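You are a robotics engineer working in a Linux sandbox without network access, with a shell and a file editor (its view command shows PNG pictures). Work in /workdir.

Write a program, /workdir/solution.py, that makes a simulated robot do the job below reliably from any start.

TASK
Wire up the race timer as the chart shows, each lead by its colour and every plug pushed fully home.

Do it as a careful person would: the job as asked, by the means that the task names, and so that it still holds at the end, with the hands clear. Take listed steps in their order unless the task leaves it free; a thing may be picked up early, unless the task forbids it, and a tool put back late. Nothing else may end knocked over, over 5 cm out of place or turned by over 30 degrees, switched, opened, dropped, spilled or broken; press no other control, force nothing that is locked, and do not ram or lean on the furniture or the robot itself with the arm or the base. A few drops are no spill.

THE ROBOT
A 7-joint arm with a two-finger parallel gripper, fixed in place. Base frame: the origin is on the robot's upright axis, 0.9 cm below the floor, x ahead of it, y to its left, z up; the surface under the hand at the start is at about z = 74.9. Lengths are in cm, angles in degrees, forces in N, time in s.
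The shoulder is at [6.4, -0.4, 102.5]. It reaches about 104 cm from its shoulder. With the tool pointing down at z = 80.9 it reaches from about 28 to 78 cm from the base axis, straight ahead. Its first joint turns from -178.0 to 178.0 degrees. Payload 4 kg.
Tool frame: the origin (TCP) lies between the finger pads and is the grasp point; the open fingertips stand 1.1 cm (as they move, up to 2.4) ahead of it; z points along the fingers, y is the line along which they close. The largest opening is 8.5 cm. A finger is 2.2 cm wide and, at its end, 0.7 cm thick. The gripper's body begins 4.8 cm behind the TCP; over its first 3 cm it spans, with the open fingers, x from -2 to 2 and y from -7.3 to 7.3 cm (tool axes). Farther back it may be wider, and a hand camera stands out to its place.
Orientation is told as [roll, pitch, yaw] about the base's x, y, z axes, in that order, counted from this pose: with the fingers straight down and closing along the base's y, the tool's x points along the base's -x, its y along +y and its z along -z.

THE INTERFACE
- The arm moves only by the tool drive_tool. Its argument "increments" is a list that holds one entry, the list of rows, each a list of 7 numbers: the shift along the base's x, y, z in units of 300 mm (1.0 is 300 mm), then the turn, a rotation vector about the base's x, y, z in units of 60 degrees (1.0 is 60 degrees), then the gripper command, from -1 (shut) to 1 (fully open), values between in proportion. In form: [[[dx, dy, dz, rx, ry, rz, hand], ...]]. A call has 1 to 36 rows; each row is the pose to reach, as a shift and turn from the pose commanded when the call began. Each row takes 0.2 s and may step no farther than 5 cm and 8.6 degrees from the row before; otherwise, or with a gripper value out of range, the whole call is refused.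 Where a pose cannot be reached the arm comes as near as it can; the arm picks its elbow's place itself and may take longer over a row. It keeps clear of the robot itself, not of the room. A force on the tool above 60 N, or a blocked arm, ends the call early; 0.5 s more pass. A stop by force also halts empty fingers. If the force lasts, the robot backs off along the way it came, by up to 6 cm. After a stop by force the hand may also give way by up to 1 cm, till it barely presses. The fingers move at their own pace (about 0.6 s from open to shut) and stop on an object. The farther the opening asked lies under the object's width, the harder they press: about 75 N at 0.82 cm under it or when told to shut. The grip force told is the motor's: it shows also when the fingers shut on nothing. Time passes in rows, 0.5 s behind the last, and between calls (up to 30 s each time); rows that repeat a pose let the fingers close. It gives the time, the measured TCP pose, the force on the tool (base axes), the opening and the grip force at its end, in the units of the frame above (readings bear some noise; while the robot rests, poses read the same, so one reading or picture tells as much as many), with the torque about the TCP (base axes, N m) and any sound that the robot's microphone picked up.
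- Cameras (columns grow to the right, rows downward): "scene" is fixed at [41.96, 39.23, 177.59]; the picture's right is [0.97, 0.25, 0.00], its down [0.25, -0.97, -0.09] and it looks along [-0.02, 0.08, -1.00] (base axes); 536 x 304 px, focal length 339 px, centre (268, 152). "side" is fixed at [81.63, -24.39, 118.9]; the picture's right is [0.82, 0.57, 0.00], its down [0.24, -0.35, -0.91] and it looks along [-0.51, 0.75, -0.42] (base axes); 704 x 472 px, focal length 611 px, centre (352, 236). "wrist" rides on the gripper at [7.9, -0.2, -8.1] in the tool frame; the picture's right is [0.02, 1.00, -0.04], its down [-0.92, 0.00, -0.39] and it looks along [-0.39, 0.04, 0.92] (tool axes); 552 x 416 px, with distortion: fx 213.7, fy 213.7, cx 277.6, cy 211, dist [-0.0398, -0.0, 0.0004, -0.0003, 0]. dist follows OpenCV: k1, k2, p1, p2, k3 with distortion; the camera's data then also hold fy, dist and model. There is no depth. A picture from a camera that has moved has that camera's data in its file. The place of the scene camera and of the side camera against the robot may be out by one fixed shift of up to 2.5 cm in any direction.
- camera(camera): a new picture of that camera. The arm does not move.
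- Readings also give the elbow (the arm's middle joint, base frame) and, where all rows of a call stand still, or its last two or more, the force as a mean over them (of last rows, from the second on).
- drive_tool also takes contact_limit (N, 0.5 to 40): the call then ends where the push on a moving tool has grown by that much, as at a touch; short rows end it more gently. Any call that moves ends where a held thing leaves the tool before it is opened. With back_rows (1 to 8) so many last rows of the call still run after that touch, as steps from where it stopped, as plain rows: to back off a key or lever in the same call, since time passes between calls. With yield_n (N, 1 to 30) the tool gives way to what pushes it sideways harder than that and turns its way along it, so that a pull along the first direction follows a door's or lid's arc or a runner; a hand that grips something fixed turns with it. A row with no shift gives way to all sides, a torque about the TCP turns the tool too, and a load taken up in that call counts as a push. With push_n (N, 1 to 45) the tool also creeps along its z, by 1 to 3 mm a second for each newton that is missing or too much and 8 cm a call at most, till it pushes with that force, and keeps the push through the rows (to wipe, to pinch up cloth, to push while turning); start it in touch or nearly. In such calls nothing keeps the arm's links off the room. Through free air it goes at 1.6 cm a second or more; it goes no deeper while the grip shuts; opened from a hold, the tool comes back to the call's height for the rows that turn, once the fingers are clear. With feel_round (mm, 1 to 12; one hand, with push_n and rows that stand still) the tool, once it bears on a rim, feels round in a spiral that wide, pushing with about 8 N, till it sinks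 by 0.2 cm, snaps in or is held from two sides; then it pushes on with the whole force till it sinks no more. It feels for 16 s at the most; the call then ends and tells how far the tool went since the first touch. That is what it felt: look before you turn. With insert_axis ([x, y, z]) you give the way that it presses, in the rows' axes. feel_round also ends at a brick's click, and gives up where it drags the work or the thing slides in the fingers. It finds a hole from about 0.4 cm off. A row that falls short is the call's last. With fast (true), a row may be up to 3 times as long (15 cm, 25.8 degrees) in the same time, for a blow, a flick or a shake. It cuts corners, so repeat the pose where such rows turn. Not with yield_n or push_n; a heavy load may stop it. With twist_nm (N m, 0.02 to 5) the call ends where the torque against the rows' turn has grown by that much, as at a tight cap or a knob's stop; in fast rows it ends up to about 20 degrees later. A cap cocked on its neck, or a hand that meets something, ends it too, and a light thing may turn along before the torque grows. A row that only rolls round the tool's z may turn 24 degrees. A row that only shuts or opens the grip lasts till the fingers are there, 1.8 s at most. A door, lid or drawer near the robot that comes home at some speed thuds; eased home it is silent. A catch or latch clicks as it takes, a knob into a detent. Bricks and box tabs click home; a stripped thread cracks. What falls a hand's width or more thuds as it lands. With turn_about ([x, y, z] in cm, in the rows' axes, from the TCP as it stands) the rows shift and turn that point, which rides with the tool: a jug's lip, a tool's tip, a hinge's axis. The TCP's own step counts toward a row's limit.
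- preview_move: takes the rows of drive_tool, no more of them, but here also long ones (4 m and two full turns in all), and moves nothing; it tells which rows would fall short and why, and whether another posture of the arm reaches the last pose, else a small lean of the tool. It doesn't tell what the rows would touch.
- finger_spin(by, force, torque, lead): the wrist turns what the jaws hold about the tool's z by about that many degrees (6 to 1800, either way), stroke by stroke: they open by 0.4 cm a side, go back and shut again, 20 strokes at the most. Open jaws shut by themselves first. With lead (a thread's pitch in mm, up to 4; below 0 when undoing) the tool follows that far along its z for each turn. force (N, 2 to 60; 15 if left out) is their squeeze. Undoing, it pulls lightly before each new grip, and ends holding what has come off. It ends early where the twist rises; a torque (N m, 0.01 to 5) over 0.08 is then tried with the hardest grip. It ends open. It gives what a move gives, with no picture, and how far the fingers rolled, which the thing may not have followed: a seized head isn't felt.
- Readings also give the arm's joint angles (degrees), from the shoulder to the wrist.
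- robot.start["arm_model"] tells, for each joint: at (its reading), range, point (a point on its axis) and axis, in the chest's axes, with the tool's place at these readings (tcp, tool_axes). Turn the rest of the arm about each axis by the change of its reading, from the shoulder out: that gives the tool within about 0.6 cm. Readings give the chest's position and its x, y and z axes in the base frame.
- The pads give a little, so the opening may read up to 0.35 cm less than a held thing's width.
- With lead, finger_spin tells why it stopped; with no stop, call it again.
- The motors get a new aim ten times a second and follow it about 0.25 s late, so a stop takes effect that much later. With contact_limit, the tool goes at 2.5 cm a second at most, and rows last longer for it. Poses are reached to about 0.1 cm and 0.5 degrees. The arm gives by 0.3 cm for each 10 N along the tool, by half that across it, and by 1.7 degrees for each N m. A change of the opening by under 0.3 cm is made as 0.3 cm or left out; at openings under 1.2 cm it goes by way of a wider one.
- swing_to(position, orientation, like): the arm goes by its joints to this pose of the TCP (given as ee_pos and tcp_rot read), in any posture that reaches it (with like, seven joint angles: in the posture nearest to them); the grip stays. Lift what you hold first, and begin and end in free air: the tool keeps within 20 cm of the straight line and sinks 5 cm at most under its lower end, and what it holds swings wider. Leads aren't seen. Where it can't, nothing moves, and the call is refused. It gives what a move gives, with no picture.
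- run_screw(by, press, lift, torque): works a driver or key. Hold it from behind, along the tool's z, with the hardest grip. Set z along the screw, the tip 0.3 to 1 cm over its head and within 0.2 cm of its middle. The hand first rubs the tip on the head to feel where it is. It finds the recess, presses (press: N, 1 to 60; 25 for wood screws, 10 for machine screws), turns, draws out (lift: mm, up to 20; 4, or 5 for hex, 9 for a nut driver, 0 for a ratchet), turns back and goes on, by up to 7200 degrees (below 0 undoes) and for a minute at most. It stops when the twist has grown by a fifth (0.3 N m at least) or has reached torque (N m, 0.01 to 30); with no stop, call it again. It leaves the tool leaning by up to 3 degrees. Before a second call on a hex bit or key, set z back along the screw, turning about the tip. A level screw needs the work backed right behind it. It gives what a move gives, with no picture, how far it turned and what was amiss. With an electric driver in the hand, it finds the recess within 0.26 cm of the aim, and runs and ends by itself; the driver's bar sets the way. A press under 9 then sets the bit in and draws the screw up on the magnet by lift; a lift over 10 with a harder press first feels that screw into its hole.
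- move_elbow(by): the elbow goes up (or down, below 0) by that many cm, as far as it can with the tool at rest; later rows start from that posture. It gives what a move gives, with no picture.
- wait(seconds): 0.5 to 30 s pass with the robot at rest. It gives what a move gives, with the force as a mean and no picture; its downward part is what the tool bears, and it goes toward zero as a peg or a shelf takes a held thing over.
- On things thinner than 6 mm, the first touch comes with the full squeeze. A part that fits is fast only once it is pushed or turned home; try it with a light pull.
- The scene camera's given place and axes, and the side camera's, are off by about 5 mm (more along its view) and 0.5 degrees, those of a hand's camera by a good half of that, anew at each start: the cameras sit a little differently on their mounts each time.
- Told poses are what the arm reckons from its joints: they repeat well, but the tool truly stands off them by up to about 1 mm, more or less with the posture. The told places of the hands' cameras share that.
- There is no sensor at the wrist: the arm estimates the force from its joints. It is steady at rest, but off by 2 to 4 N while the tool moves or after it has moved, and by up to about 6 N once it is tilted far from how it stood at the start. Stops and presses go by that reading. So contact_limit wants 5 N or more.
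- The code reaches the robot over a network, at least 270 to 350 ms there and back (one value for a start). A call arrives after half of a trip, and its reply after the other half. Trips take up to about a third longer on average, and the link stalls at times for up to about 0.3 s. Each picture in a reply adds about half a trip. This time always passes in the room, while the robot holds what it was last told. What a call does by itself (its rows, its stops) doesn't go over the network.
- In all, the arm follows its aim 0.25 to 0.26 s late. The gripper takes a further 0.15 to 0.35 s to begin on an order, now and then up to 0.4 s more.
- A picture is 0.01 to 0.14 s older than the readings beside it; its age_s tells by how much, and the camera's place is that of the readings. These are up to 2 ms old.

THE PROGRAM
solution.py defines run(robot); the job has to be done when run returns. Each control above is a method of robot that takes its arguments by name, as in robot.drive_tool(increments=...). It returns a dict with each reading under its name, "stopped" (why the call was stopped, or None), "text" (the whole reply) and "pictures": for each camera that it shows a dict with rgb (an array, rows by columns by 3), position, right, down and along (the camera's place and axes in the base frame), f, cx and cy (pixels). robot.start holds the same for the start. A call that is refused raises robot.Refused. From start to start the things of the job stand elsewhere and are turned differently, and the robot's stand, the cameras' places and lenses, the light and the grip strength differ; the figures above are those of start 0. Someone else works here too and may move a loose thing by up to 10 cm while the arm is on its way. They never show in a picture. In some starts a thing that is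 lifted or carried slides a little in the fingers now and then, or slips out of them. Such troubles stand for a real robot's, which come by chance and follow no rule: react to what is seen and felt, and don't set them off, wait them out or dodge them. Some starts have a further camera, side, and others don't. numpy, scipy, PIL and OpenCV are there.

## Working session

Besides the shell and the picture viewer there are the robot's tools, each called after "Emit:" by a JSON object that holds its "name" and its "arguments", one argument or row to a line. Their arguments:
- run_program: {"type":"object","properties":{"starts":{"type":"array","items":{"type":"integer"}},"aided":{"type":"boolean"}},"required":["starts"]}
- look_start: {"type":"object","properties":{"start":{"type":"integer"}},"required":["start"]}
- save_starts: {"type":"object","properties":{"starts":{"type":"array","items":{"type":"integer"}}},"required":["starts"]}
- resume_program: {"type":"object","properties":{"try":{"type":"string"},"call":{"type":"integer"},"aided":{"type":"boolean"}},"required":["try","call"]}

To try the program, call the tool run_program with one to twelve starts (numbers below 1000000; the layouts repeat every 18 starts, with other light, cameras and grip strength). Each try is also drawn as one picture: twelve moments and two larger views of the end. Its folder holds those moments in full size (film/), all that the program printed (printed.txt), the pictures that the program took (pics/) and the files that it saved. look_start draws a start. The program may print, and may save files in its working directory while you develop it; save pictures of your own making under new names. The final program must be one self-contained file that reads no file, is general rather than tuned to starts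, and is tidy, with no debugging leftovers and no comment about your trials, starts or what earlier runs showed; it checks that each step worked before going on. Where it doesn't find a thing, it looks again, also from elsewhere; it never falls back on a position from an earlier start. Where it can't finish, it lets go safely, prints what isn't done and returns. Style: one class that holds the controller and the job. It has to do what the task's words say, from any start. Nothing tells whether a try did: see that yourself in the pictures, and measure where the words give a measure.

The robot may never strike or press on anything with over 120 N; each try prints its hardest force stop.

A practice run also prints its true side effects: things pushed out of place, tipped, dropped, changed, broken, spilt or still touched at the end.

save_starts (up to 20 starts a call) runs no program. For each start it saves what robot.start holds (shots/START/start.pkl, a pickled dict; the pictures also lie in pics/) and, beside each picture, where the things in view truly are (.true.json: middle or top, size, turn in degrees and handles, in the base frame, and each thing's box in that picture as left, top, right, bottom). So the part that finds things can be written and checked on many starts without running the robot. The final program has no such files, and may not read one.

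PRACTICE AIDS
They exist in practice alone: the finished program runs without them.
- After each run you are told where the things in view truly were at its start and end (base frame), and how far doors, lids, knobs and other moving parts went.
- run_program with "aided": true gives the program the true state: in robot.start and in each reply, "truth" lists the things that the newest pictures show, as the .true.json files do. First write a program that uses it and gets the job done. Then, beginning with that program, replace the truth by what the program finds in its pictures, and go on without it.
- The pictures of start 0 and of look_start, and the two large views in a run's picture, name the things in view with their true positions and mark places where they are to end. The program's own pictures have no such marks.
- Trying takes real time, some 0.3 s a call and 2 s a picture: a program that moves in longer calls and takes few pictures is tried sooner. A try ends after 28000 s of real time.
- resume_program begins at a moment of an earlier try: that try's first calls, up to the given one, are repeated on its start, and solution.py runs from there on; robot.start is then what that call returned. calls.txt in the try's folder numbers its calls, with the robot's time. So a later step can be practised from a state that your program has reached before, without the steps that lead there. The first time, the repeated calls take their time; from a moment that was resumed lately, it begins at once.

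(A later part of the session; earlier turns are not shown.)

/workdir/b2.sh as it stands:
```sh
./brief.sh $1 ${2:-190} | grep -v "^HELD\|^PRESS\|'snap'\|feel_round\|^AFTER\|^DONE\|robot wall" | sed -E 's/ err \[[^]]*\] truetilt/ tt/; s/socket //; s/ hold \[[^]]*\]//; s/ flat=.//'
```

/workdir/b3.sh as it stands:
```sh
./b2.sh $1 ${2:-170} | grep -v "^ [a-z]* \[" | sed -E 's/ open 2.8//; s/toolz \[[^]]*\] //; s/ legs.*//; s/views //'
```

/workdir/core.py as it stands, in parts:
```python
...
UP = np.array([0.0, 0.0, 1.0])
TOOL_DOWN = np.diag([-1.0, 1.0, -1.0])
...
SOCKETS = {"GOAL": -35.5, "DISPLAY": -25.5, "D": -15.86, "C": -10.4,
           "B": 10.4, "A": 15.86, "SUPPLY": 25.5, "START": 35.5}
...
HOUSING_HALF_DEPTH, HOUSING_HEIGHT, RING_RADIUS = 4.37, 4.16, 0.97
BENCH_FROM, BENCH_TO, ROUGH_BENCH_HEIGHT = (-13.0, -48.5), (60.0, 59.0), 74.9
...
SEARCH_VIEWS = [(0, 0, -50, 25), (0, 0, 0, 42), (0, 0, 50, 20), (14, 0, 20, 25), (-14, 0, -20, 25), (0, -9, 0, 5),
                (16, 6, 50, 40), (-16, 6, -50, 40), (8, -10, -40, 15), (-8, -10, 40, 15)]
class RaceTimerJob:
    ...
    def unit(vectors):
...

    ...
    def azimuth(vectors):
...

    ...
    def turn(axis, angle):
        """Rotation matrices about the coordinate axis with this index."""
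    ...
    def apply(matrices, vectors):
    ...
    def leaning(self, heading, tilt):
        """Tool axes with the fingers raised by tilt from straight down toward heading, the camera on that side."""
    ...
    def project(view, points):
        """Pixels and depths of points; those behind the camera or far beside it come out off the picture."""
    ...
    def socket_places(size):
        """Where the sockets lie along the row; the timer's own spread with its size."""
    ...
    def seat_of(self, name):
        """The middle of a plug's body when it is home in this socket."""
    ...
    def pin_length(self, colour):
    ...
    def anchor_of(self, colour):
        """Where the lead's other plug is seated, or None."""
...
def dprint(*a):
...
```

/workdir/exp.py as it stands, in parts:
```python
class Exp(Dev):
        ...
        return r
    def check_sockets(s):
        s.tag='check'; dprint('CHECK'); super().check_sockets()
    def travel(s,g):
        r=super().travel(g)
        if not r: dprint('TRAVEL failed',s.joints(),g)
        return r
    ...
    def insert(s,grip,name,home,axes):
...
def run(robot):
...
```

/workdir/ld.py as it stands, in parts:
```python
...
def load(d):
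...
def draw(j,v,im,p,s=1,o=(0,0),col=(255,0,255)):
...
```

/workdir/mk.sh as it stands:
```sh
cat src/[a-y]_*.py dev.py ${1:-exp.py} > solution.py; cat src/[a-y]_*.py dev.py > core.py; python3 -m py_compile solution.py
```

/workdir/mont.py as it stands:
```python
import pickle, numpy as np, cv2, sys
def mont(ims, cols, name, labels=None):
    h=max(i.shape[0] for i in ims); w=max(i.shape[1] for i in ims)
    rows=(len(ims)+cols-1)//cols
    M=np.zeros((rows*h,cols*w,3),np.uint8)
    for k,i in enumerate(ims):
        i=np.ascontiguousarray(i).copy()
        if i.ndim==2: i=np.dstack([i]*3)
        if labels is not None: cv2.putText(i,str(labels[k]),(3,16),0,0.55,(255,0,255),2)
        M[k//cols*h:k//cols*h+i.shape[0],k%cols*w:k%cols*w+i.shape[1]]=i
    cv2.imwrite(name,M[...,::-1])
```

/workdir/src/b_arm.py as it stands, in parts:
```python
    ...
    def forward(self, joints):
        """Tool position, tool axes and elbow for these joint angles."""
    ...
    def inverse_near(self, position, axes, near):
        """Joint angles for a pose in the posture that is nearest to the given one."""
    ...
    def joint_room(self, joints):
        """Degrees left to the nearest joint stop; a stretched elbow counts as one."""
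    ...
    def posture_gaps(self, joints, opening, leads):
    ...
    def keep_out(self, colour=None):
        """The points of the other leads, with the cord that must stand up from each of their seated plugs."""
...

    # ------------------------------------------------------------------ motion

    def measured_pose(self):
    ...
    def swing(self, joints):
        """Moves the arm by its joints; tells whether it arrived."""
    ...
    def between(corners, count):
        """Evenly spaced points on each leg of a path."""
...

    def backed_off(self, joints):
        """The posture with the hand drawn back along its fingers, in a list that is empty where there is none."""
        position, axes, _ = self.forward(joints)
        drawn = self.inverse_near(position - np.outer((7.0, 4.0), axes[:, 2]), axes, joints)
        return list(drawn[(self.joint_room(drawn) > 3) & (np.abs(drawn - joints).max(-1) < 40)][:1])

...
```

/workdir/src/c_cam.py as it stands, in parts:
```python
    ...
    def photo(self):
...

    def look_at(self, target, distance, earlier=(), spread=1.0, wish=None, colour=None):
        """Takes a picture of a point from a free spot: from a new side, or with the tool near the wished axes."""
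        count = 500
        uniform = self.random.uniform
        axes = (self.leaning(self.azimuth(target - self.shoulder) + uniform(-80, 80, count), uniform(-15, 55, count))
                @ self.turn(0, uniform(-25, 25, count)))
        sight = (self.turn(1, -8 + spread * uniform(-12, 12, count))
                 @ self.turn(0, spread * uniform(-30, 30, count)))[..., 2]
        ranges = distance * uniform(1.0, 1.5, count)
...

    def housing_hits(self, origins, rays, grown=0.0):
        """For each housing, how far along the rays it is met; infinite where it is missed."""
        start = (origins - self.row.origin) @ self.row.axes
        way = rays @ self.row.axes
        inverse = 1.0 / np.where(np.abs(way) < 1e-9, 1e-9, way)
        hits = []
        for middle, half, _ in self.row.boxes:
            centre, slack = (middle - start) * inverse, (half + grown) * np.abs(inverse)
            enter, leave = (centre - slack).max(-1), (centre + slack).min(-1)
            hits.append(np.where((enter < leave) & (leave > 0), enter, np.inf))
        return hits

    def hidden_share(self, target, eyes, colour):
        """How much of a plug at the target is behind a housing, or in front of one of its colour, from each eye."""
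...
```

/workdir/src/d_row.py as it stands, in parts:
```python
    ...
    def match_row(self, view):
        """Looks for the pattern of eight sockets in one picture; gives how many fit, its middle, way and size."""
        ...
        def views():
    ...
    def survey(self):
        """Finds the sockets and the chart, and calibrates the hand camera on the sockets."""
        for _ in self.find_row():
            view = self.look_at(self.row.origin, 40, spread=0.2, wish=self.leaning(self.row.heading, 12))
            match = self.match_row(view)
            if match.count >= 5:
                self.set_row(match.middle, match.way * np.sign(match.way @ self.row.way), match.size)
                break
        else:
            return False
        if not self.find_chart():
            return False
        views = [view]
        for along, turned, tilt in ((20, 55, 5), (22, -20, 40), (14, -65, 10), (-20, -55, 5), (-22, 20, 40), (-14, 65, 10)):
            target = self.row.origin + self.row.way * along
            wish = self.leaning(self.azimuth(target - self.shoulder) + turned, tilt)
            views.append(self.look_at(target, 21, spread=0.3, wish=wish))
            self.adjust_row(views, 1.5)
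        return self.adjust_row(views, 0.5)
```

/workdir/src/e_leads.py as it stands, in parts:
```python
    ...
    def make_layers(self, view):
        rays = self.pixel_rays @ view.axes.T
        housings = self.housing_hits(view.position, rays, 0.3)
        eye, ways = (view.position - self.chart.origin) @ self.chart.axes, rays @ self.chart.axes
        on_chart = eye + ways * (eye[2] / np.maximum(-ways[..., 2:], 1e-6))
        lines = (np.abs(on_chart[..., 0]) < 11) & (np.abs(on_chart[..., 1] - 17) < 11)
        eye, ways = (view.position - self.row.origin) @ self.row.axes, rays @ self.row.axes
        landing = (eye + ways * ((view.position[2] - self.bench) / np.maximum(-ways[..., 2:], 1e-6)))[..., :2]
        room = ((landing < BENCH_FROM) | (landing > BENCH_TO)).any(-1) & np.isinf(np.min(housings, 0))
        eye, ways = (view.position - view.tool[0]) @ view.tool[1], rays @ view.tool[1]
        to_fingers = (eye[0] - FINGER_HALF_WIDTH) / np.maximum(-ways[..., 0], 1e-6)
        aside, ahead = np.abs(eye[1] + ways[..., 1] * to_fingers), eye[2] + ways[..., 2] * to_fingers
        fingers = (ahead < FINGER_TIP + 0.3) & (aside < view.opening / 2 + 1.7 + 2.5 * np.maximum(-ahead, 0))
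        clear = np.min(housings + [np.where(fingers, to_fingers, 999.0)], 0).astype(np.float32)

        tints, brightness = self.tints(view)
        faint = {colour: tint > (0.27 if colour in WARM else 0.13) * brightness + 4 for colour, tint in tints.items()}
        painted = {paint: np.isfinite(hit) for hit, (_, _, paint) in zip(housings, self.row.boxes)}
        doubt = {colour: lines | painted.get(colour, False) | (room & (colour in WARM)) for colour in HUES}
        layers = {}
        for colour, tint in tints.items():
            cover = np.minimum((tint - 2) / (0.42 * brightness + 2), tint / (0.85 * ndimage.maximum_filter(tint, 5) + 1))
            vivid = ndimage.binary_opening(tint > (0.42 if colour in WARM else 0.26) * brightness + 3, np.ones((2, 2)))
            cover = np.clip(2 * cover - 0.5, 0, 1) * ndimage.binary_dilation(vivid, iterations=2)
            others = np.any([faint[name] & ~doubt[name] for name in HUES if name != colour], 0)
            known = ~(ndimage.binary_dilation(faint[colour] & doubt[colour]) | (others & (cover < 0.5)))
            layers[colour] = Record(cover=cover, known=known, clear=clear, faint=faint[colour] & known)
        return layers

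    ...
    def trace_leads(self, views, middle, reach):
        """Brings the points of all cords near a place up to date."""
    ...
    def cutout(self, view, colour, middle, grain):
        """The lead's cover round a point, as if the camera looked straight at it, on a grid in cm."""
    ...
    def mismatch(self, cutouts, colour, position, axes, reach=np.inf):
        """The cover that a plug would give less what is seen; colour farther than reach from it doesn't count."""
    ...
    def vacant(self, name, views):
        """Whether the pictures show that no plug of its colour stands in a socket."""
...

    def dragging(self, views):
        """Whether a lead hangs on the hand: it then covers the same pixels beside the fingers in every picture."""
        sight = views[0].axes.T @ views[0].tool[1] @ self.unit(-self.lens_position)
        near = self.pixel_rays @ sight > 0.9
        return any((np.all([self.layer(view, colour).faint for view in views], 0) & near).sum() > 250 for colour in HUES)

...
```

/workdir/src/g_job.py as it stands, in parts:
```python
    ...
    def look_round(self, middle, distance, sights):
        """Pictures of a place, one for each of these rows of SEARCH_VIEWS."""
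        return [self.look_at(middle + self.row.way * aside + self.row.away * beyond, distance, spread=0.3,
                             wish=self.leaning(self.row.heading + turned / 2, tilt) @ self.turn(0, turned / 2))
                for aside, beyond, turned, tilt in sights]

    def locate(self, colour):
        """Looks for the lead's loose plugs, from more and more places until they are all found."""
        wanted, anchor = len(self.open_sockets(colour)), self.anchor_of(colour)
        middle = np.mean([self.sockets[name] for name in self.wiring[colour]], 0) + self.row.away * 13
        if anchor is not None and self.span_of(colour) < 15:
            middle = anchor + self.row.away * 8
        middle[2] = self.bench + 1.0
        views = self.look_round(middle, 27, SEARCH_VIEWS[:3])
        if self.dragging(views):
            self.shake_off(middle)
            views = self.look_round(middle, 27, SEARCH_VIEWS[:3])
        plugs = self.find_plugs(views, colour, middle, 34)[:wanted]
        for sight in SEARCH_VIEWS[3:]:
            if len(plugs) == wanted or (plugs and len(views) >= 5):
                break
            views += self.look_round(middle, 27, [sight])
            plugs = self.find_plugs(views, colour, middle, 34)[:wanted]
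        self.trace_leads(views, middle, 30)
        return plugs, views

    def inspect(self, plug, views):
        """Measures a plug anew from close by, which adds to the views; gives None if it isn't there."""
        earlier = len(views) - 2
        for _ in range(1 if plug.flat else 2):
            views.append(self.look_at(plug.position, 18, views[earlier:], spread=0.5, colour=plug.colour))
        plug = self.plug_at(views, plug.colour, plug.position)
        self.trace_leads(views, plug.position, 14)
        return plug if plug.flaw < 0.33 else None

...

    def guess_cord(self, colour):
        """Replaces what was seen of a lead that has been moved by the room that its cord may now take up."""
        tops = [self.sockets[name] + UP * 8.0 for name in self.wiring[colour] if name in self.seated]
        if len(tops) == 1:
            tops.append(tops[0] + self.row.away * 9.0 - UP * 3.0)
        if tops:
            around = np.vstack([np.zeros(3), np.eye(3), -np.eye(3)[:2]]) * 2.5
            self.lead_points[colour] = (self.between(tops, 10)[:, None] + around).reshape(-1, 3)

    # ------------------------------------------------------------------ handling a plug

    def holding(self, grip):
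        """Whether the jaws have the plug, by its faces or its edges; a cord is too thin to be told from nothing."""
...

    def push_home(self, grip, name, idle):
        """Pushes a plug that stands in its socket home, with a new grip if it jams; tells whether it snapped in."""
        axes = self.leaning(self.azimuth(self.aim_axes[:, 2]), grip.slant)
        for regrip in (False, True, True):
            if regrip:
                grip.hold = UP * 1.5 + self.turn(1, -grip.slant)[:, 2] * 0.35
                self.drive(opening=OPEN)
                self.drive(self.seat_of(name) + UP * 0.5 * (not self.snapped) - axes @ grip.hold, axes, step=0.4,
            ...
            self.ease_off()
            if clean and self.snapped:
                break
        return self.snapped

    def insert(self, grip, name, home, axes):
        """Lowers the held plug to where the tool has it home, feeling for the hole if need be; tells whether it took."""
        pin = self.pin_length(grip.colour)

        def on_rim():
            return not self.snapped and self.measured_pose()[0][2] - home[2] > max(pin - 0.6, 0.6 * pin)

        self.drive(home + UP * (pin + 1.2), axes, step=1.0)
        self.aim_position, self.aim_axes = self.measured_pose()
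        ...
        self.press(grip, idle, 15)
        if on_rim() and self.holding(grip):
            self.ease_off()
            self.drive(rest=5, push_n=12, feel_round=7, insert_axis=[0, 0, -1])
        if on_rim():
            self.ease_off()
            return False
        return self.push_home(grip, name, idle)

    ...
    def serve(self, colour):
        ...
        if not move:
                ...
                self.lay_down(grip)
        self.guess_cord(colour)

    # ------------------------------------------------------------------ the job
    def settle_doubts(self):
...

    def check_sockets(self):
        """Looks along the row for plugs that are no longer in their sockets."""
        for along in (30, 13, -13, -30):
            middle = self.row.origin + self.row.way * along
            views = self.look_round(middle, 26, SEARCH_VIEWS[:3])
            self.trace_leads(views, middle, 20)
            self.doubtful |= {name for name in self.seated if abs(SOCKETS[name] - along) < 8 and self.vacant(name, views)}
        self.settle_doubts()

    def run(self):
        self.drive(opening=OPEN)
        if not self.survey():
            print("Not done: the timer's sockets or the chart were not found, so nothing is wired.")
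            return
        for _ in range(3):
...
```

```bash
cd /workdir && awk '/HELD photo 21/,/^AFTER/' runs/013_start51/dev.txt | sed -E 's/ q \[[^]]*\]//; s/ t [0-9.]+//' | cut -c1-200; awk '/HELD photo 217/,/^AFTER/' runs/013_start52/dev.txt | sed -E 's/ q \[[^]]*\]//; s/ t [0-9.]+//' | cut -c1-200 | tail -22; ./b3.sh runs/013_start52 | grep -v TRAVEL | tail -32
```

```text
HELD photo 21 [-0.43  0.    1.74] 78.0 -> [-0.43  0.01  1.74] 73 flaw 0.22 true [-0.5  -0.03  1.74] tilt 1
  #75 drive [38.27, 4.31, 83.31] F [-0.7, 3.0, 0.4] g 1.44   
  #76 drive [38.35, 4.25, 82.79] F [0.5, 3.1, 2.1] g 1.44   
  #77 drive [38.35, 4.22, 82.27] F [-0.1, 2.4, -0.3] g 1.44   
  #78 drive [38.32, 4.26, 81.98] F [-1.3, 3.6, 4.5] g 1.44   
  #79 drive [38.26, 4.32, 81.92] F [-3.8, 6.5, 18.9] g 1.44   
PRESS 15 False tool-home [-0.05  0.02  1.21] room 2.05
  #80 drive [38.26, 4.35, 81.82] F [-2.5, 4.6, -0.5] g 1.44   
  #81 drive [38.17, 4.42, 81.14] F [0.5, 4.6, -0.1] g 1.44  {'push_n': 12, 'feel_round': 7} {'stopped': 'stopped in row 6: it sank and bears again, or is held from two sides', 'the tool went since the
  #82 drive [38.14, 4.44, 81.11] F [-0.9, 6.1, 9.6] g 1.44   
  #83 drive [38.13, 4.4, 81.04] F [-1.0, 5.9, 21.3] g 1.44   
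  #84 drive [38.14, 4.4, 81.01] F [-2.3, 7.2, 31.2] g 1.44   
  #85 drive [38.14, 4.4, 81.0] F [-2.0, 7.0, 42.5] g 1.44   
  #86 drive [38.14, 4.4, 81.0] F [-0.2, 6.4, 46.5] g 1.44   
PRESS 44 False tool-home [-0.17  0.1   0.29] room 1.19
  #87 drive [38.16, 4.4, 81.01] F [0.0, 4.6, 4.3] g 1.44   
  #88 drive [38.17, 4.4, 81.02] F [-0.5, 3.8, 0.9] g 2.81   
  #89 drive [38.41, 4.23, 81.07] F [-0.8, 4.7, -1.2] g 2.81  {'contact_limit': 12} 
  #90 drive [38.42, 4.24, 81.08] F [-0.5, 4.9, -1.0] g 1.44   
  #91 drive [38.39, 4.25, 81.07] F [-0.8, 6.8, 11.5] g 1.44   
  #92 drive [38.37, 4.26, 81.04] F [-1.7, 8.8, 22.3] g 1.44   
  #93 drive [38.37, 4.24, 80.99] F [-3.2, 5.5, 34.1] g 1.44   
  #94 drive [38.38, 4.23, 80.95] F [-2.3, 6.9, 45.1] g 1.44   
  #95 drive [38.36, 4.24, 80.89] F [-0.3, 6.7, 44.4] g 1.44   
  #96 drive [38.38, 4.24, 80.87] F [1.6, 3.8, 47.3] g 1.44   
PRESS 44 False tool-home [ 0.07 -0.06  0.16] room 1.01
  #97 drive [38.44, 4.19, 80.71] F [3.5, 1.1, 0.2] g 1.44   {'heard': 'snap'}
  #98 drive [38.36, 4.27, 80.81] F [-0.5, 3.0, -2.0] g 2.81   
  #99 drive [38.46, 4.19, 80.6] F [0.3, 3.0, 0.3] g 2.81  {'contact_limit': 12} 
  #100 drive [38.46, 4.21, 80.62] F [0.4, 3.3, 0.5] g 1.44   
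  #101 drive [38.44, 4.22, 80.6] F [-0.6, 4.7, 11.7] g 1.44   
  #102 drive [38.43, 4.23, 80.59] F [-1.4, 6.2, 23.3] g 1.44   
PRESS 44 True tool-home [ 0.12 -0.07 -0.12] room 0.72
  #103 drive [38.45, 4.21, 80.61] F [1.3, 3.7, 3.8] g 1.44   
INSERT True
  #104 drive [38.44, 4.19, 80.47] F [0.6, 4.3, -0.6] g 2.81   
  #105 drive [35.42, 6.75, 81.34] F [-1.2, 3.9, -0.3] g 2.81  {'contact_limit': 15} 
  #106 photo 22
AFTER D true body bottom - ring [-0.05  0.04  0.09] 1
  #624 drive [9.39, 62.8, 80.5] F [-3.7, -6.4, 32.4] g 1.44   
  #625 drive [9.38, 62.8, 80.48] F [-3.1, -6.5, 39.2] g 1.44   
  #626 drive [9.38, 62.8, 80.47] F [-3.8, -5.6, 41.2] g 1.44   
  #627 drive [9.39, 62.79, 80.48] F [-3.9, -3.3, 41.4] g 1.44   
  #628 drive [9.39, 62.79, 80.47] F [-3.0, -3.4, 42.7] g 1.44   
PRESS 44 False tool-home [-0.01 -0.09  0.7 ] room 1.48
  #629 drive [9.48, 62.96, 79.75] F [-0.5, 6.7, -11.6] g 1.44   {'heard': 'snap'}
  #630 drive [9.47, 62.96, 79.76] F [-1.5, -0.3, -1.1] g 2.76   
  #631 drive [9.76, 63.42, 79.65] F [-1.8, -1.7, -1.1] g 2.76  {'contact_limit': 12} 
  #632 drive [9.74, 63.4, 79.76] F [-2.0, -1.7, -1.3] g 1.44   
  #633 drive [9.73, 63.39, 79.75] F [-1.6, -5.5, 5.6] g 1.44   
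  #634 drive [9.72, 63.36, 79.73] F [-1.9, -6.4, 12.4] g 1.4   
  #635 drive [9.7, 63.35, 79.63] F [-1.9, -7.1, 15.9] g 1.4   
  #636 drive [9.7, 63.35, 79.63] F [-2.4, -5.7, 18.0] g 1.4   
  #637 drive [9.7, 63.34, 79.62] F [-2.4, -4.6, 20.2] g 1.4   
PRESS 44 True tool-home [ 0.3   0.46 -0.15] room 0.56
  #638 drive [9.72, 63.37, 79.64] F [-0.4, -3.2, 0.6] g 1.4   
INSERT True
  #639 drive [9.73, 63.39, 79.46] F [-1.7, -1.1, -1.9] g 2.81   
  #640 drive [7.69, 60.01, 80.3] F [-0.9, -1.1, -1.6] g 2.81  {'contact_limit': 15} 
  #641 photo 218
AFTER START true body bottom - ring [0.04 0.07 0.06] 0
CHOSEN pull None cost 16.3/69.0 slant -65 -> at [ 9.68 -29.94 3.64] head 65
DRAGGING 167
LOCATE red 170..174 t 1534.3 
INSPECT red [ 13.27 -11.05 -3.27] az105 tilt90 flaw 0.22 tt 90
PLAN C C cost 20.5/53.2 slant 78 -> at [-0. -9.91 5.78] head -45
CORDPULL None cost 19.4/43.8 slant -65 -> at [ 9.56 -33.16 3.64] head 79
CHOSEN laying None cost 19.9/77.9 slant 80 -> at [ 13.01 -32.79 -0.17] head -94
DRAGGING 176
LOCATE red 179..183 t 1631.6 
INSPECT red [ 13.27 -11.05 -3.27] az105 tilt90 flaw 0.22 tt 90
PLAN C C cost 20.7/52.0 slant 72 -> at [-0. -9.91 5.78] head -40
CORDPULL None cost 17.6/41.6 slant 65 -> at [ 11.21 -32.68 3.64] head -106
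CHOSEN C 
LOCATE red 185..187 t 1730.7 
INSPECT red [ 11.83 -41.53 -3.27] az143 tilt90 flaw 0.13 tt 90
PLAN GOAL GOAL cost 0.9/11.8 slant 78 -> at [ 5.98 -34.98 5.78] head 5
INSPECT red [ 13.08 -10.82 -3.27] az107 tilt90 flaw 0.16 tt 90
PLAN C C cost 2.0/16.7 slant 72 -> at [-0. -9.91 5.78] head -40
CHOSEN GOAL 
GOAL True t 1801.9 call 507
LOCATE red 193..195 t 1830.2 
INSPECT red [ 12.79 -10.58 -3.27] az114 tilt90 flaw 0.18 tt 90
PLAN C C cost 1.2/12.3 slant 72 -> at [-0. -9.91 5.78] head -40
CHOSEN C 
C True t 1886.5 call 551
CHECK
LOCATE green 212..214 t 1997.9 
INSPECT green [ 8.18 34.56 -3.27] az140 tilt90 flaw 0.16 tt 90
PLAN START START cost 1.0/14.9 slant 78 -> at [ 5.64 37.55 5.78] head 20
CHOSEN START 
START True t 2075.1 call 641
CHECK
```

```bash
cd /workdir && export OMP_NUM_THREADS=1 OPENBLAS_NUM_THREADS=1 && mkdir -p old/src3 && cp src/* old/src3/ && python3 - <<'E'
p='src/e_leads.py'; s=open(p).read()
s=s.replace("""        room = ((landing < BENCH_FROM) | (landing > BENCH_TO)).any(-1) & np.isinf(np.min(housings, 0))
""","""        room = ((landing < BENCH_FROM) | (landing > BENCH_TO)).any(-1) & np.isinf(np.min(housings, 0))
        on_top = eye + ways * (eye[2] / np.maximum(-ways[..., 2:], 1e-6))
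        rings = np.hypot(on_top[..., :1], on_top[..., 1:2] - self.socket_places(self.row.size)).min(-1) < RING_RADIUS - 0.2
""")
s=s.replace("painted = {paint: np.isfinite(hit) for hit","painted = {paint: np.isfinite(hit) & ~rings for hit")
s=s.replace('''    def dragging(self, views):''','''    def rise_of(self, name, views):
        """How far the pictures show a plug standing above its seat."""
        colour, seat = self.seated[name], self.seat_of(name)
        rise, turned = np.array(list(product(np.arange(-0.3, 1.3, 0.05), range(0, 90, 10)))).T
        cutouts = [self.cutout(view, colour, seat, 0.1) for view in views]
        axes = self.turn(2, turned) @ TOOL_DOWN
        return rise[(self.mismatch(cutouts, colour, seat + np.outer(rise, UP), axes) ** 2).sum(-1).argmin()]

    def dragging(self, views):''')
open(p,'w').write(s)
E
./mk.sh
cat > t26.py <<'E'
from ld import *
for d in sys.argv[1:]:
    j,V=load(d); C=[v for v in V if v.tag=='check'][-13:-1]; out=[]
    for k,al in enumerate((30,13,-13,-30)):
        W=C[3*k:3*k+3]
        for n in SOCKETS:
            if abs(SOCKETS[n]-al)<8 and n in j.seated: out.append('%s %+.2f'%(n[:4],j.rise_of(n,W)))
    print(d[-2:],' '.join(out),flush=True)
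E
(python3 t26.py runs/013_start{37,41,42,43,44,45} > /tmp/a.txt & python3 t26.py runs/013_start{48,49,50,51,52,53} >/tmp/b.txt; wait; cat /tmp/a.txt /tmp/b.txt)
```

```text
37 SUPP +0.10 STAR +0.10 B +0.35 A +0.15 D +0.30 C +0.20 GOAL -0.20 DISP -0.15
41 SUPP +0.15 STAR -0.10 B +0.45 A +0.30 D +0.20 C +0.25 GOAL +0.05 DISP -0.05
42 SUPP +0.30 STAR +0.05 B +0.25 A +0.10 D +0.15 C +0.20 GOAL -0.15 DISP +0.35
43 SUPP +0.45 STAR +0.05 B +0.25 A +0.25 D +0.25 C +0.20 GOAL -0.25 DISP -0.30
44 SUPP +0.35 STAR -0.10 B +0.70 A +0.10 D +0.35 C +0.25 GOAL -0.15 DISP -0.05
45 SUPP -0.00 STAR -0.10 B -0.00 A -0.10 D -0.05 C -0.10 GOAL -0.10 DISP -0.15
48 SUPP +0.05 STAR -0.00 B -0.05 A -0.15 D +0.10 C -0.05 GOAL -0.15 DISP -0.15
49 SUPP -0.00 STAR +0.05 B +0.15 A +0.10 D +0.25 C +0.10 GOAL -0.15 DISP -0.15
50 SUPP +0.55 STAR +0.15 B +0.80 A +0.10 D +0.40 C +0.10 GOAL -0.15 DISP +0.10
51 SUPP +0.40 STAR -0.05 B +0.30 A +0.05 D +0.20 C +0.20 GOAL -0.20 DISP -0.10
52 SUPP -0.10 STAR -0.05 B -0.30 A -0.30 D -0.30 C -0.30 GOAL -0.30 DISP -0.30
53 SUPP +0.10 STAR -0.10 B +0.20 A -0.05 D +0.15 C +0.05 GOAL -0.05 DISP -0.00
```

```bash
cd /workdir && export OMP_NUM_THREADS=1 OPENBLAS_NUM_THREADS=1 && cat > t27.py <<'E'
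from ld import *
ims=[];tags=[]
for a in sys.argv[2:]:
    st,n=a.split(':'); j,V=load('runs/%s_start%s'%(sys.argv[1],st)); C=[v for v in V if v.tag=='check'][-13:-1]
    k=int(np.argmin(np.abs(np.array((30,13,-13,-30))-SOCKETS[n])))
    for v in C[3*k:3*k+3]:
        c=np.rint(j.project(v,j.seat_of(n))[0]).astype(int)-25; c=np.clip(c,0,[500,364])
        im=cv2.resize(v.rgb[c[1]:c[1]+50,c[0]:c[0]+50],None,fx=5,fy=5,interpolation=cv2.INTER_CUBIC)
        draw(j,v,im,Record(colour=j.seated[n],position=j.seat_of(n),axes=j.seated_axes[n]),5,c); ims.append(im); tags.append(a)
rows=[np.hstack(ims[i:i+6]) for i in range(0,len(ims),6)]
cv2.imwrite('v/a.png',np.vstack(rows)[...,::-1])
E
python3 t27.py 013 50:B 44:B 50:SUPPLY 42:DISPLAY 52:D 43:GOAL
```

```text
(no output)
```

View /workdir/v/a.png

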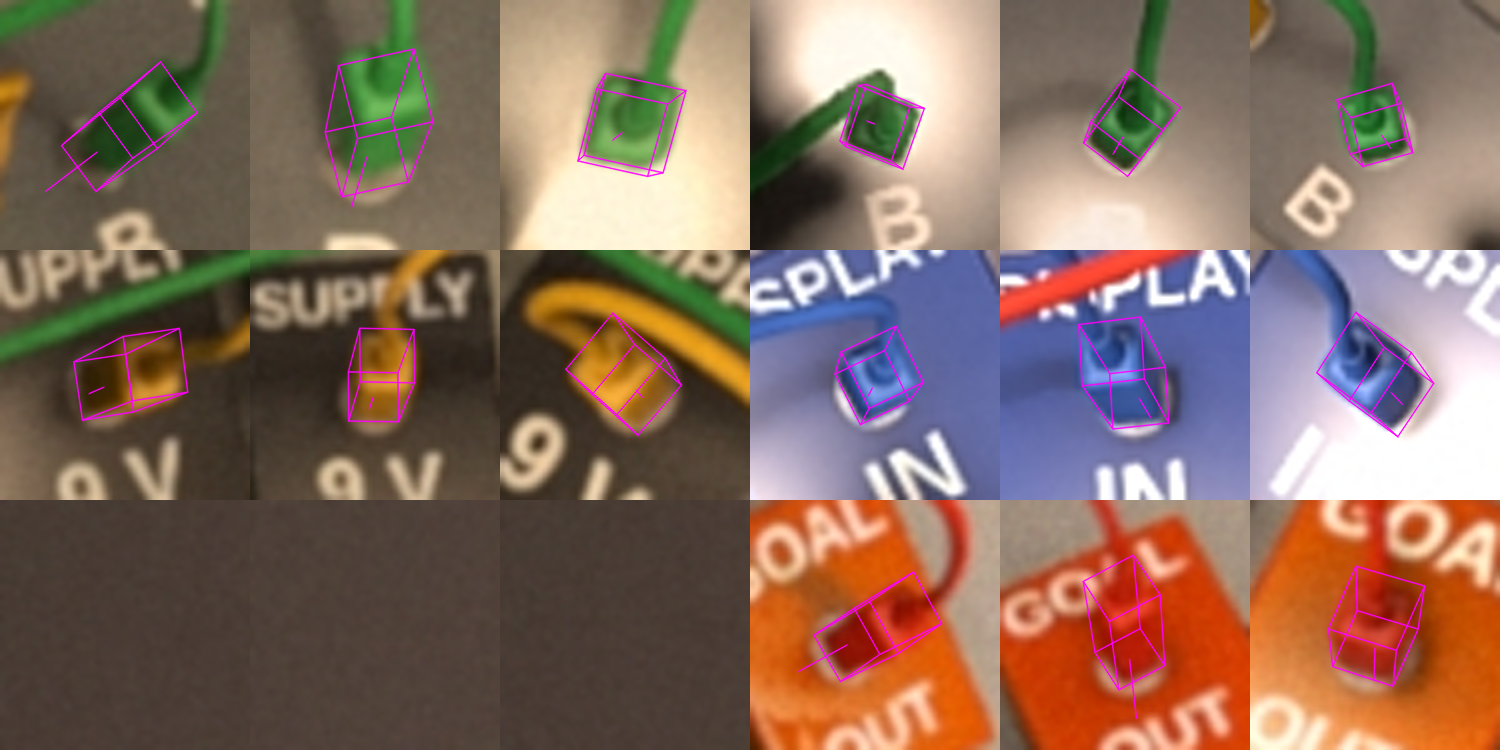

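```bash
cd /workdir && export OMP_NUM_THREADS=1 OPENBLAS_NUM_THREADS=1 && python3 - <<'E'
import re
p='src/b_arm.py'; s=open(p).read()
i=s.index('    def backed_off(self, joints):')
s=s[:i]+'''    def ways_out(self, joints):
        """Short paths that begin at a posture: none, back along the fingers, upward, or the one after the other."""
        position, axes, _ = self.forward(joints)
        paths = [[joints]]
        for back, rise in product((0.0, 4.0, 8.0), (0.0, 10.0, 20.0)):
            path = [joints]
            for shift in [-axes[:, 2] * back] * (back > 0) + [UP * rise - axes[:, 2] * back] * (rise > 0):
                path.append(self.inverse_near(position + shift, axes, path[-1]))
            if path[1:] and self.joint_room(np.array(path[1:])).min() > 3 and np.abs(np.diff(path, axis=0)).max() < 60:
                paths.append(path)
        return paths + [[joints, joints - np.eye(7)[1] * lift] for lift in (12, 25)]

    def route_lack(self, route, leads):
        """How much room a route lacks; near its ends it needs no more than it has there. From 50 on it is unsafe."""
        joints = self.between(route, 24)
        solid, soft = self.posture_gaps(joints, self.opening, leads)
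        beyond = np.maximum(np.abs(joints[:, None] - joints[[0, -1]]).max(-1) - 5.0, 0.0) * 0.1
        lacks = sum(weight * np.maximum(np.minimum((gaps[[0, -1]] - slack + beyond).min(-1), wanted) - gaps, 0)
                    for gaps, slack, wanted, weight in ((solid, 0.15, 1.5, 3), (soft, 0.3, 2.0, 1)))
        unsafe = (solid.min() < min(solid[[0, -1]].min() - 0.15, 0.8)
                  or self.joint_room(joints).min() < min(2.0, self.joint_room(joints[0])))
        return lacks.max() + 2 * lacks.mean() + 50 * unsafe

    def plan_travel(self, goal):
        """The route by which the empty hand best gets to a posture, and how much room it lacks."""
        leads = np.vstack([self.keep_out()] + [self.arch_of(colour) for colour in self.wiring])
        routes = [first + last[::-1] for first, last in product(self.ways_out(self.joints()), self.ways_out(goal))]
        best, least = None, np.inf
        for route in sorted(routes, key=len):
            lack = self.route_lack(route, leads)
            if lack < least - 0.1:
                best, least = route, lack
            if least < 0.1:
                return best, least
        for _ in range(300):
            route, k = list(best), self.random.integers(1, len(best))
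            if k == len(best) - 1 or self.random.random() < 0.3:
                route.insert(k, (best[k - 1] + best[k]) / 2)
            route[k] = route[k] + self.random.normal([0, -6, 0, -3, 0, 0, 0], [14, 12, 0, 14, 25, 25, 25]) * self.random.random()
            lack = self.route_lack(route, leads)
            if lack < least - 0.1 * (len(route) - len(best)):
                best, least = route, lack
            if least < 0.2:
                break
        return best, least

    def travel(self, goal, tolerance=2.5):
        """Takes the empty hand to a posture, by a detour where something is in between; tells whether it arrived."""
        if self.joint_room(goal) < 2:
            return False
        route, lack = self.plan_travel(goal)
        if lack > tolerance:
            return False
        for origin, corner in zip(route[:-1], route[1:]):
            stops = np.linspace(origin, corner, int(np.abs(corner - origin)[:6].max() / 60.0) + 2)
            for last, stop in zip(stops[:-1], stops[1:]):
                if not self.swing(stop):
                    self.swing(last)
                    return False
        return True

'''
s=s.replace('''    # ------------------------------------------------------------------ motion
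''','''    def arch_of(self, colour):
        """Points that fill the room which a cord may take up, going by its seated plugs alone."""
        tops = [self.sockets[name] + UP * 8.0 for name in self.wiring[colour] if name in self.seated]
        if not tops:
            return np.zeros((0, 3))
        if len(tops) == 1:
            tops.append(tops[0] + self.row.away * 9.0 - UP * 3.0)
        around = np.vstack([np.zeros(3), np.eye(3), -np.eye(3)[:2]]) * 2.5
        return (self.between(tops, 10)[:, None] + around).reshape(-1, 3)

    # ------------------------------------------------------------------ motion
''')
open(p,'w').write(s)

p='src/c_cam.py'; s=open(p).read()
i=s.index('    def look_at('); k=s.index('    def housing_hits(')
s=s[:i]+'''    def look_at(self, target, distance, earlier=(), spread=1.0, wish=None, colour=None, slants=(0, 42)):
        """A list with a picture of a point from a free spot: from a new side, or with the tool near the wished axes."""
        count = 800
        uniform = self.random.uniform
        axes = (self.leaning(self.azimuth(target - self.shoulder) + uniform(-80, 80, count),
                             uniform(slants[0] / 2 - 15, slants[1] + 13, count)) @ self.turn(0, uniform(-25, 25, count)))
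        sight = (self.turn(1, -8 + spread * uniform(-16, 16, count))
                 @ self.turn(0, spread * uniform(-30, 30, count)))[..., 2]
        ranges = distance * uniform(1.0, 1.5, count)
        position = target - self.apply(axes, self.lens_position + sight * ranges[:, None])
        joints = self.inverse_near(position, axes, np.array([0, 0, 0, 0, 0, 60, 0.0]))
        usable = self.joint_room(joints) > 4
        joints, axes, ranges, sight = joints[usable], axes[usable], ranges[usable], self.apply(axes, sight)[usable]
        if not usable.any():
            return []
        solid, soft = self.posture_gaps(joints, self.opening, self.keep_out())
        slant = np.degrees(np.arccos(-sight[:, 2]))
        score = (-0.15 * np.abs(joints - self.joints()).max(-1) - 25 * (ranges / distance - 1)
                 - np.maximum(slant - slants[1], 0) - 3 * np.maximum(slants[0] - slant, 0) - 15 * np.maximum(3 - soft, 0))
        if wish is not None:
            score -= np.degrees(Rotation.from_matrix(axes @ wish.T).magnitude())
        elif earlier:
            before = self.unit(target - np.array([view.position for view in earlier]))
            score += np.minimum(np.degrees(np.arccos(np.clip(sight @ before.T, -1, 1))).min(-1), 42)
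        if colour:
            score -= 60 * self.hidden_share(target, target - sight * ranges[:, None], colour)
        for best, tolerance in zip((k for k in np.argsort(-score) if solid[k] > 2.0), (0.8, 0.8, 1.5, 3, 6, 20)):
            if self.travel(joints[best], tolerance):
                return [self.photo()]
        return []

'''+s[k:]
open(p,'w').write(s)

p='src/d_row.py'; s=open(p).read()
s=s.replace('''            view = self.look_at(self.row.origin, 40, spread=0.2, wish=self.leaning(self.row.heading, 12))
            match = self.match_row(view)
            if match.count >= 5:
''','''            views = self.look_at(self.row.origin, 40, spread=0.2, wish=self.leaning(self.row.heading, 12))
            match = self.match_row(views[0]) if views else None
            if match and match.count >= 5:
''')
s=s.replace("        views = [view]\n","")
s=s.replace("views.append(self.look_at(target, 21, spread=0.3, wish=wish))","views += self.look_at(target, 21, spread=0.3, wish=wish)")
open(p,'w').write(s)

p='src/e_leads.py'; s=open(p).read()
s=s.replace("""        return rise[(self.mismatch(cutouts, colour, seat + np.outer(rise, UP), axes) ** 2).sum(-1).argmin()]""",
"""        return rise[(self.mismatch(cutouts, colour, seat + np.outer(rise, UP), axes, reach=0.7) ** 2).sum(-1).argmin()]""")
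open(p,'w').write(s)

p='src/g_job.py'; s=open(p).read()
s=s.replace('''        return [self.look_at(middle + self.row.way * aside + self.row.away * beyond, distance, spread=0.3,
                             wish=self.leaning(self.row.heading + turned / 2, tilt) @ self.turn(0, turned / 2))
                for aside, beyond, turned, tilt in sights]
''','''        views = []
        for aside, beyond, turned, tilt in sights:
            views += self.look_at(middle + self.row.way * aside + self.row.away * beyond, distance, spread=0.3,
                                  wish=self.leaning(self.row.heading + turned / 2, tilt) @ self.turn(0, turned / 2))
        return views
''')
s=s.replace("        if self.dragging(views):","        if len(views) == 3 and self.dragging(views):")
s=s.replace("views.append(self.look_at(plug.position, 18, views[earlier:], spread=0.5, colour=plug.colour))","views += self.look_at(plug.position, 18, views[earlier:], spread=0.5, colour=plug.colour)")
i=s.index('    def guess_cord('); k=s.index('    # ------------------------------------------------------------------ handling')
s=s[:i]+s[k:]
s=s.replace("        self.guess_cord(colour)\n","        if self.anchor_of(colour) is not None:\n            self.lead_points[colour] = self.arch_of(colour)\n")
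s=s.replace('''    def push_home(self, grip, name, idle):''','''    def held_up(self, height):
        """Whether the plug has not snapped in and the tool is still above this height."""
        return not self.snapped and self.measured_pose()[0][2] > height

    def push_home(self, grip, name, idle, rim):''')
s=s.replace('''            if clean and self.snapped:
                break
''','''            if (clean and self.snapped) or self.held_up(rim):
                break
''')
s=s.replace('''        pin = self.pin_length(grip.colour)

        def on_rim():
            return not self.snapped and self.measured_pose()[0][2] - home[2] > max(pin - 0.6, 0.6 * pin)

''','''        pin = self.pin_length(grip.colour)
        rim = home[2] + max(pin - 0.6, 0.6 * pin)
''')
s=s.replace("        if on_rim() and self.holding(grip):","        if self.held_up(rim) and self.holding(grip):")
s=s.replace("        if on_rim():","        if self.held_up(max(rim, home[2] + 0.9)):")
s=s.replace("return self.push_home(grip, name, idle)","return self.push_home(grip, name, idle, rim)")
i=s.index('    def check_sockets('); k=s.index('    def run(self)')
s=s[:i]+'''    def check_sockets(self):
        """Looks along the row, from above and from low down, for plugs that have come out or ridden up."""
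        for along in (30, 13, -13, -30):
            middle = self.row.origin + self.row.way * along
            above, beside = self.look_round(middle, 26, SEARCH_VIEWS[:3]), []
            self.trace_leads(above, middle, 20)
            for _ in range(3):
                beside += self.look_at(middle + UP, 18, beside, slants=(55, 65))
            for name in self.seated:
                if abs(SOCKETS[name] - along) < 8 and (self.vacant(name, above) or self.rise_of(name, beside) > 9.3):
                    self.doubtful.add(name)
        self.settle_doubts()

'''+s[k:]
open(p,'w').write(s)

p='exp.py'; s=open(p).read()
s=s.replace('''    def travel(s,g):
        r=super().travel(g)
''','''    def rise_of(s,name,V):
        r=super().rise_of(name,V); dprint('RISE',name,'%.2f'%r,[v.index for v in V]); return r
    def plan_travel(s,g):
        t=time.process_time(); r,l=super().plan_travel(g)
        if l>0.2:
            dprint('LACK %.2f corners %d cpu %.1f log %d'%(l,len(r),time.process_time()-t,len(s.log)-1))
            s.log[-1].setdefault('travel',[]).append(pickle.dumps((g,{k:getattr(s,k) for k in ('seated','lead_points','opening')},s.joints())))
        return r,l
    def travel(s,g,*a):
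        r=super().travel(g,*a)
''')
open(p,'w').write(s)
E
./mk.sh; cat > t28.py <<'E'
from ld import *
import re
for d in sys.argv[1:]:
    j,V=load(d); seen=set()
    for l in open(d+'/dev.txt'):
        if l.startswith('TRAVEL'):
            a,b=[np.array(x.split(),float) for x in re.findall(r'\[(.*?)\]',l)]
            k=tuple((a//3).tolist())
            if k in seen: continue
            seen.add(k); j.reading={'joint angles':a}; t=time.time(); r,lack=j.plan_travel(b); print(d[-2:],a.round(),b.round(),len(r),'%.2f %.1fs'%(lack,time.time()-t))
E
python3 t28.py runs/013_start{37,41,49,50,51,52,53}
```

```text
37 [ 94.  53. -29. 129. -49. -73.  20.] [ 65.  32.   0.  92.  35.  59. -64.] 6 0.00 1.1s
37 [ 92.  56.  -2. 132. -88. -66.  -9.] [ 87.  23.   0.  95.  -8.  54. -69.] 7 0.04 2.3s
41 [  92.   51.   28.  121.   47.   46. -154.] [ 88.  43.   0.  63.   9.  88. -87.] 6 0.17 1.3s
49 [  58.   69.   -4.  127. -117.  -74.  -16.] [  54.   51.    0.   66.   28.   78. -101.] 4 0.00 0.1s
50 [  93.   80.    1.  125.  -61. -100.  -23.] [ 69.  58.   0.  38.  26. 105. -90.] 7 1.74 2.5s
50 [  69.   62.   -2.  128. -119.  -68.  -10.] [  86.   52.    0.   59.   25.   95. -108.] 8 0.00 1.6s
50 [  69.   47.   -2.  128. -118.  -69.  -11.] [ 73.  45.   0.  56.  13.  95. -82.] 4 0.15 0.3s
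51 [  91.   76.   -2.  130.  -47. -101.  -17.] [ 75.  64.   0.  26.  27. 111. -85.] 6 0.00 1.4s
51 [  80.   68.   -2.  125. -117.  -74.  -13.] [ 81.  58.   0.  33.  15. 111. -96.] 10 0.00 0.9s
52 [ 90.  68. -27. 125. -79. -98.  -5.] [ 89.  51.   0.  51.  20.  83. -84.] 6 0.00 2.9s
52 [  91.   74.  -29.  115.  -42. -102.   16.] [ 83.  24.   0. 100.  -4.  36. -58.] 6 1.64 4.2s
53 [ 93.  61. -31. 125. -30. -79.  24.] [ 71.  32.   0.  90.  32.  67. -70.] 7 2.02 3.1s
```

```bash
cd /workdir && export OMP_NUM_THREADS=1 OPENBLAS_NUM_THREADS=1 && python3 - <<'E'
from ld import *
for st,a,b in (('50',[93,80,1,125,-61,-100,-23],[69,58,0,38,26,105,-90]),('53',[93,61,-31,125,-30,-79,24],[71,32,0,90,32,67,-70]),('52',[91,74,-29,115,-42,-102,16],[83,24,0,100,-4,36,-58])):
    j,V=load('runs/013_start'+st); j.reading={'joint angles':np.array(a,float)}
    print(j.joint_range.T) if st=='50' else 0
    print([len(p) for p in j.ways_out(j.joints())])
    r,l=j.plan_travel(np.array(b,float)); print(l); print(np.array(r).round())
    leads = np.vstack([j.keep_out()] + [j.arch_of(colour) for colour in j.wiring])
    Q=j.between(r,5); so,sf=j.posture_gaps(Q,2.8,leads); print(so.round(1)); print(sf.round(1))
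E
```

```text
[[-175. -126. -175.    2. -175. -117. -175.]
 [ 175.  126.  175.  145.  175.  117.  175.]]
[1, 2, 2, 2, 3, 3, 2, 3, 2, 2]
0.4012239063602333
[[  93.   80.    1.  125.  -61. -100.  -23.]
 [  79.   37.    1.  139.   -5.  -91.  -19.]
 [  77.   24.    1.  134.  -41.  -10.   11.]
 [  81.   44.    1.  118.  -47.  -28.   -1.]
 [  82.   48.    0.   93.  -14.    7.  -39.]
 [  73.   50.    0.   73.   -1.   53.  -43.]
 [  52.   43.    0.   53.    3.   84.  -66.]
 [  67.   39.    0.   45.   34.   73.  -94.]
 [  69.   58.    0.   38.   26.  105.  -90.]]
[0.2 1.8 2.9 1.7 4.4 4.4 5.  5.4 5.6 5.8 5.8 5.5 4.9 3.7 2.6 2.6 2.4 2.1 1.8 1.6 1.6 1.8 1.9 2.  2.1 2.1 1.7 2.  2.5 2.9 2.9 3.2 3.4 3.5 3.7 3.7 2.6 1.8 2.9 3.9]
[3.8 1.6 5.6 9.  9.  9.  9.  7.  5.2 9.  9.  9.  7.4 6.3 5.7 5.7 9.  9.  9.  9.  9.  9.  9.  9.  7.1 7.1 4.7 2.1 4.5 9.  9.  9.  9.  9.  9.  9.  9.  9.  9.  4.9]
[1, 2, 2, 2, 3, 3, 2, 3, 3, 2, 2]
1.7273180688054044
[[  93.   61.  -31.  125.  -30.  -79.   24.]
 [  88.   43.  -31.  118.   -4. -110.   39.]
 [  85.   54.  -31.  126.  -13.  -86.    2.]
 [  65.   30.    0.   44.   46.   86.  -51.]
 [  73.   30.    0.   86.   30.   73.  -69.]
 [  71.   32.    0.   90.   32.   67.  -70.]]
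[0.6 1.  1.5 1.6 2.3 2.3 2.1 1.8 2.4 3.  3.  1.6 3.1 4.5 5.7 5.7 5.7 5.7 5.7 5.7 5.7 5.6 5.5 5.4 5.3]
[2.6 3.4 9.  9.  9.  9.  9.  9.  9.  3.3 3.3 3.6 9.  9.  9.  9.  9.  9.  9.  9.  9.  8.  7.4 6.7 6. ]
[1, 2, 2, 2, 3, 3, 2, 3, 3, 2, 2]
0.0
[[  91.   74.  -29.  115.  -42. -102.   16.]
 [  89.   63.  -22.  109.  -10.  -68.   -0.]
 [  88.   46.  -14.  108.   -3.  -35.  -18.]
 [  82.   11.    0.   93.   -8.   46.  -55.]
 [  79.   12.    0.   81.  -38.   58.  -17.]
 [  83.   24.    0.  100.   -4.   36.  -58.]]
[1.4 1.5 1.6 1.7 1.8 1.8 1.9 2.1 2.2 2.  2.  3.  3.7 4.  4.7 4.7 4.8 4.9 5.  5.2 5.2 4.9 4.9 4.7 4.3]
[0.5 1.3 2.5 3.  4.8 4.8 5.9 7.1 7.  6.7 6.7 6.2 9.  9.  9.  9.  9.  9.  9.  9.  9.  9.  9.  7.6 3.9]
```

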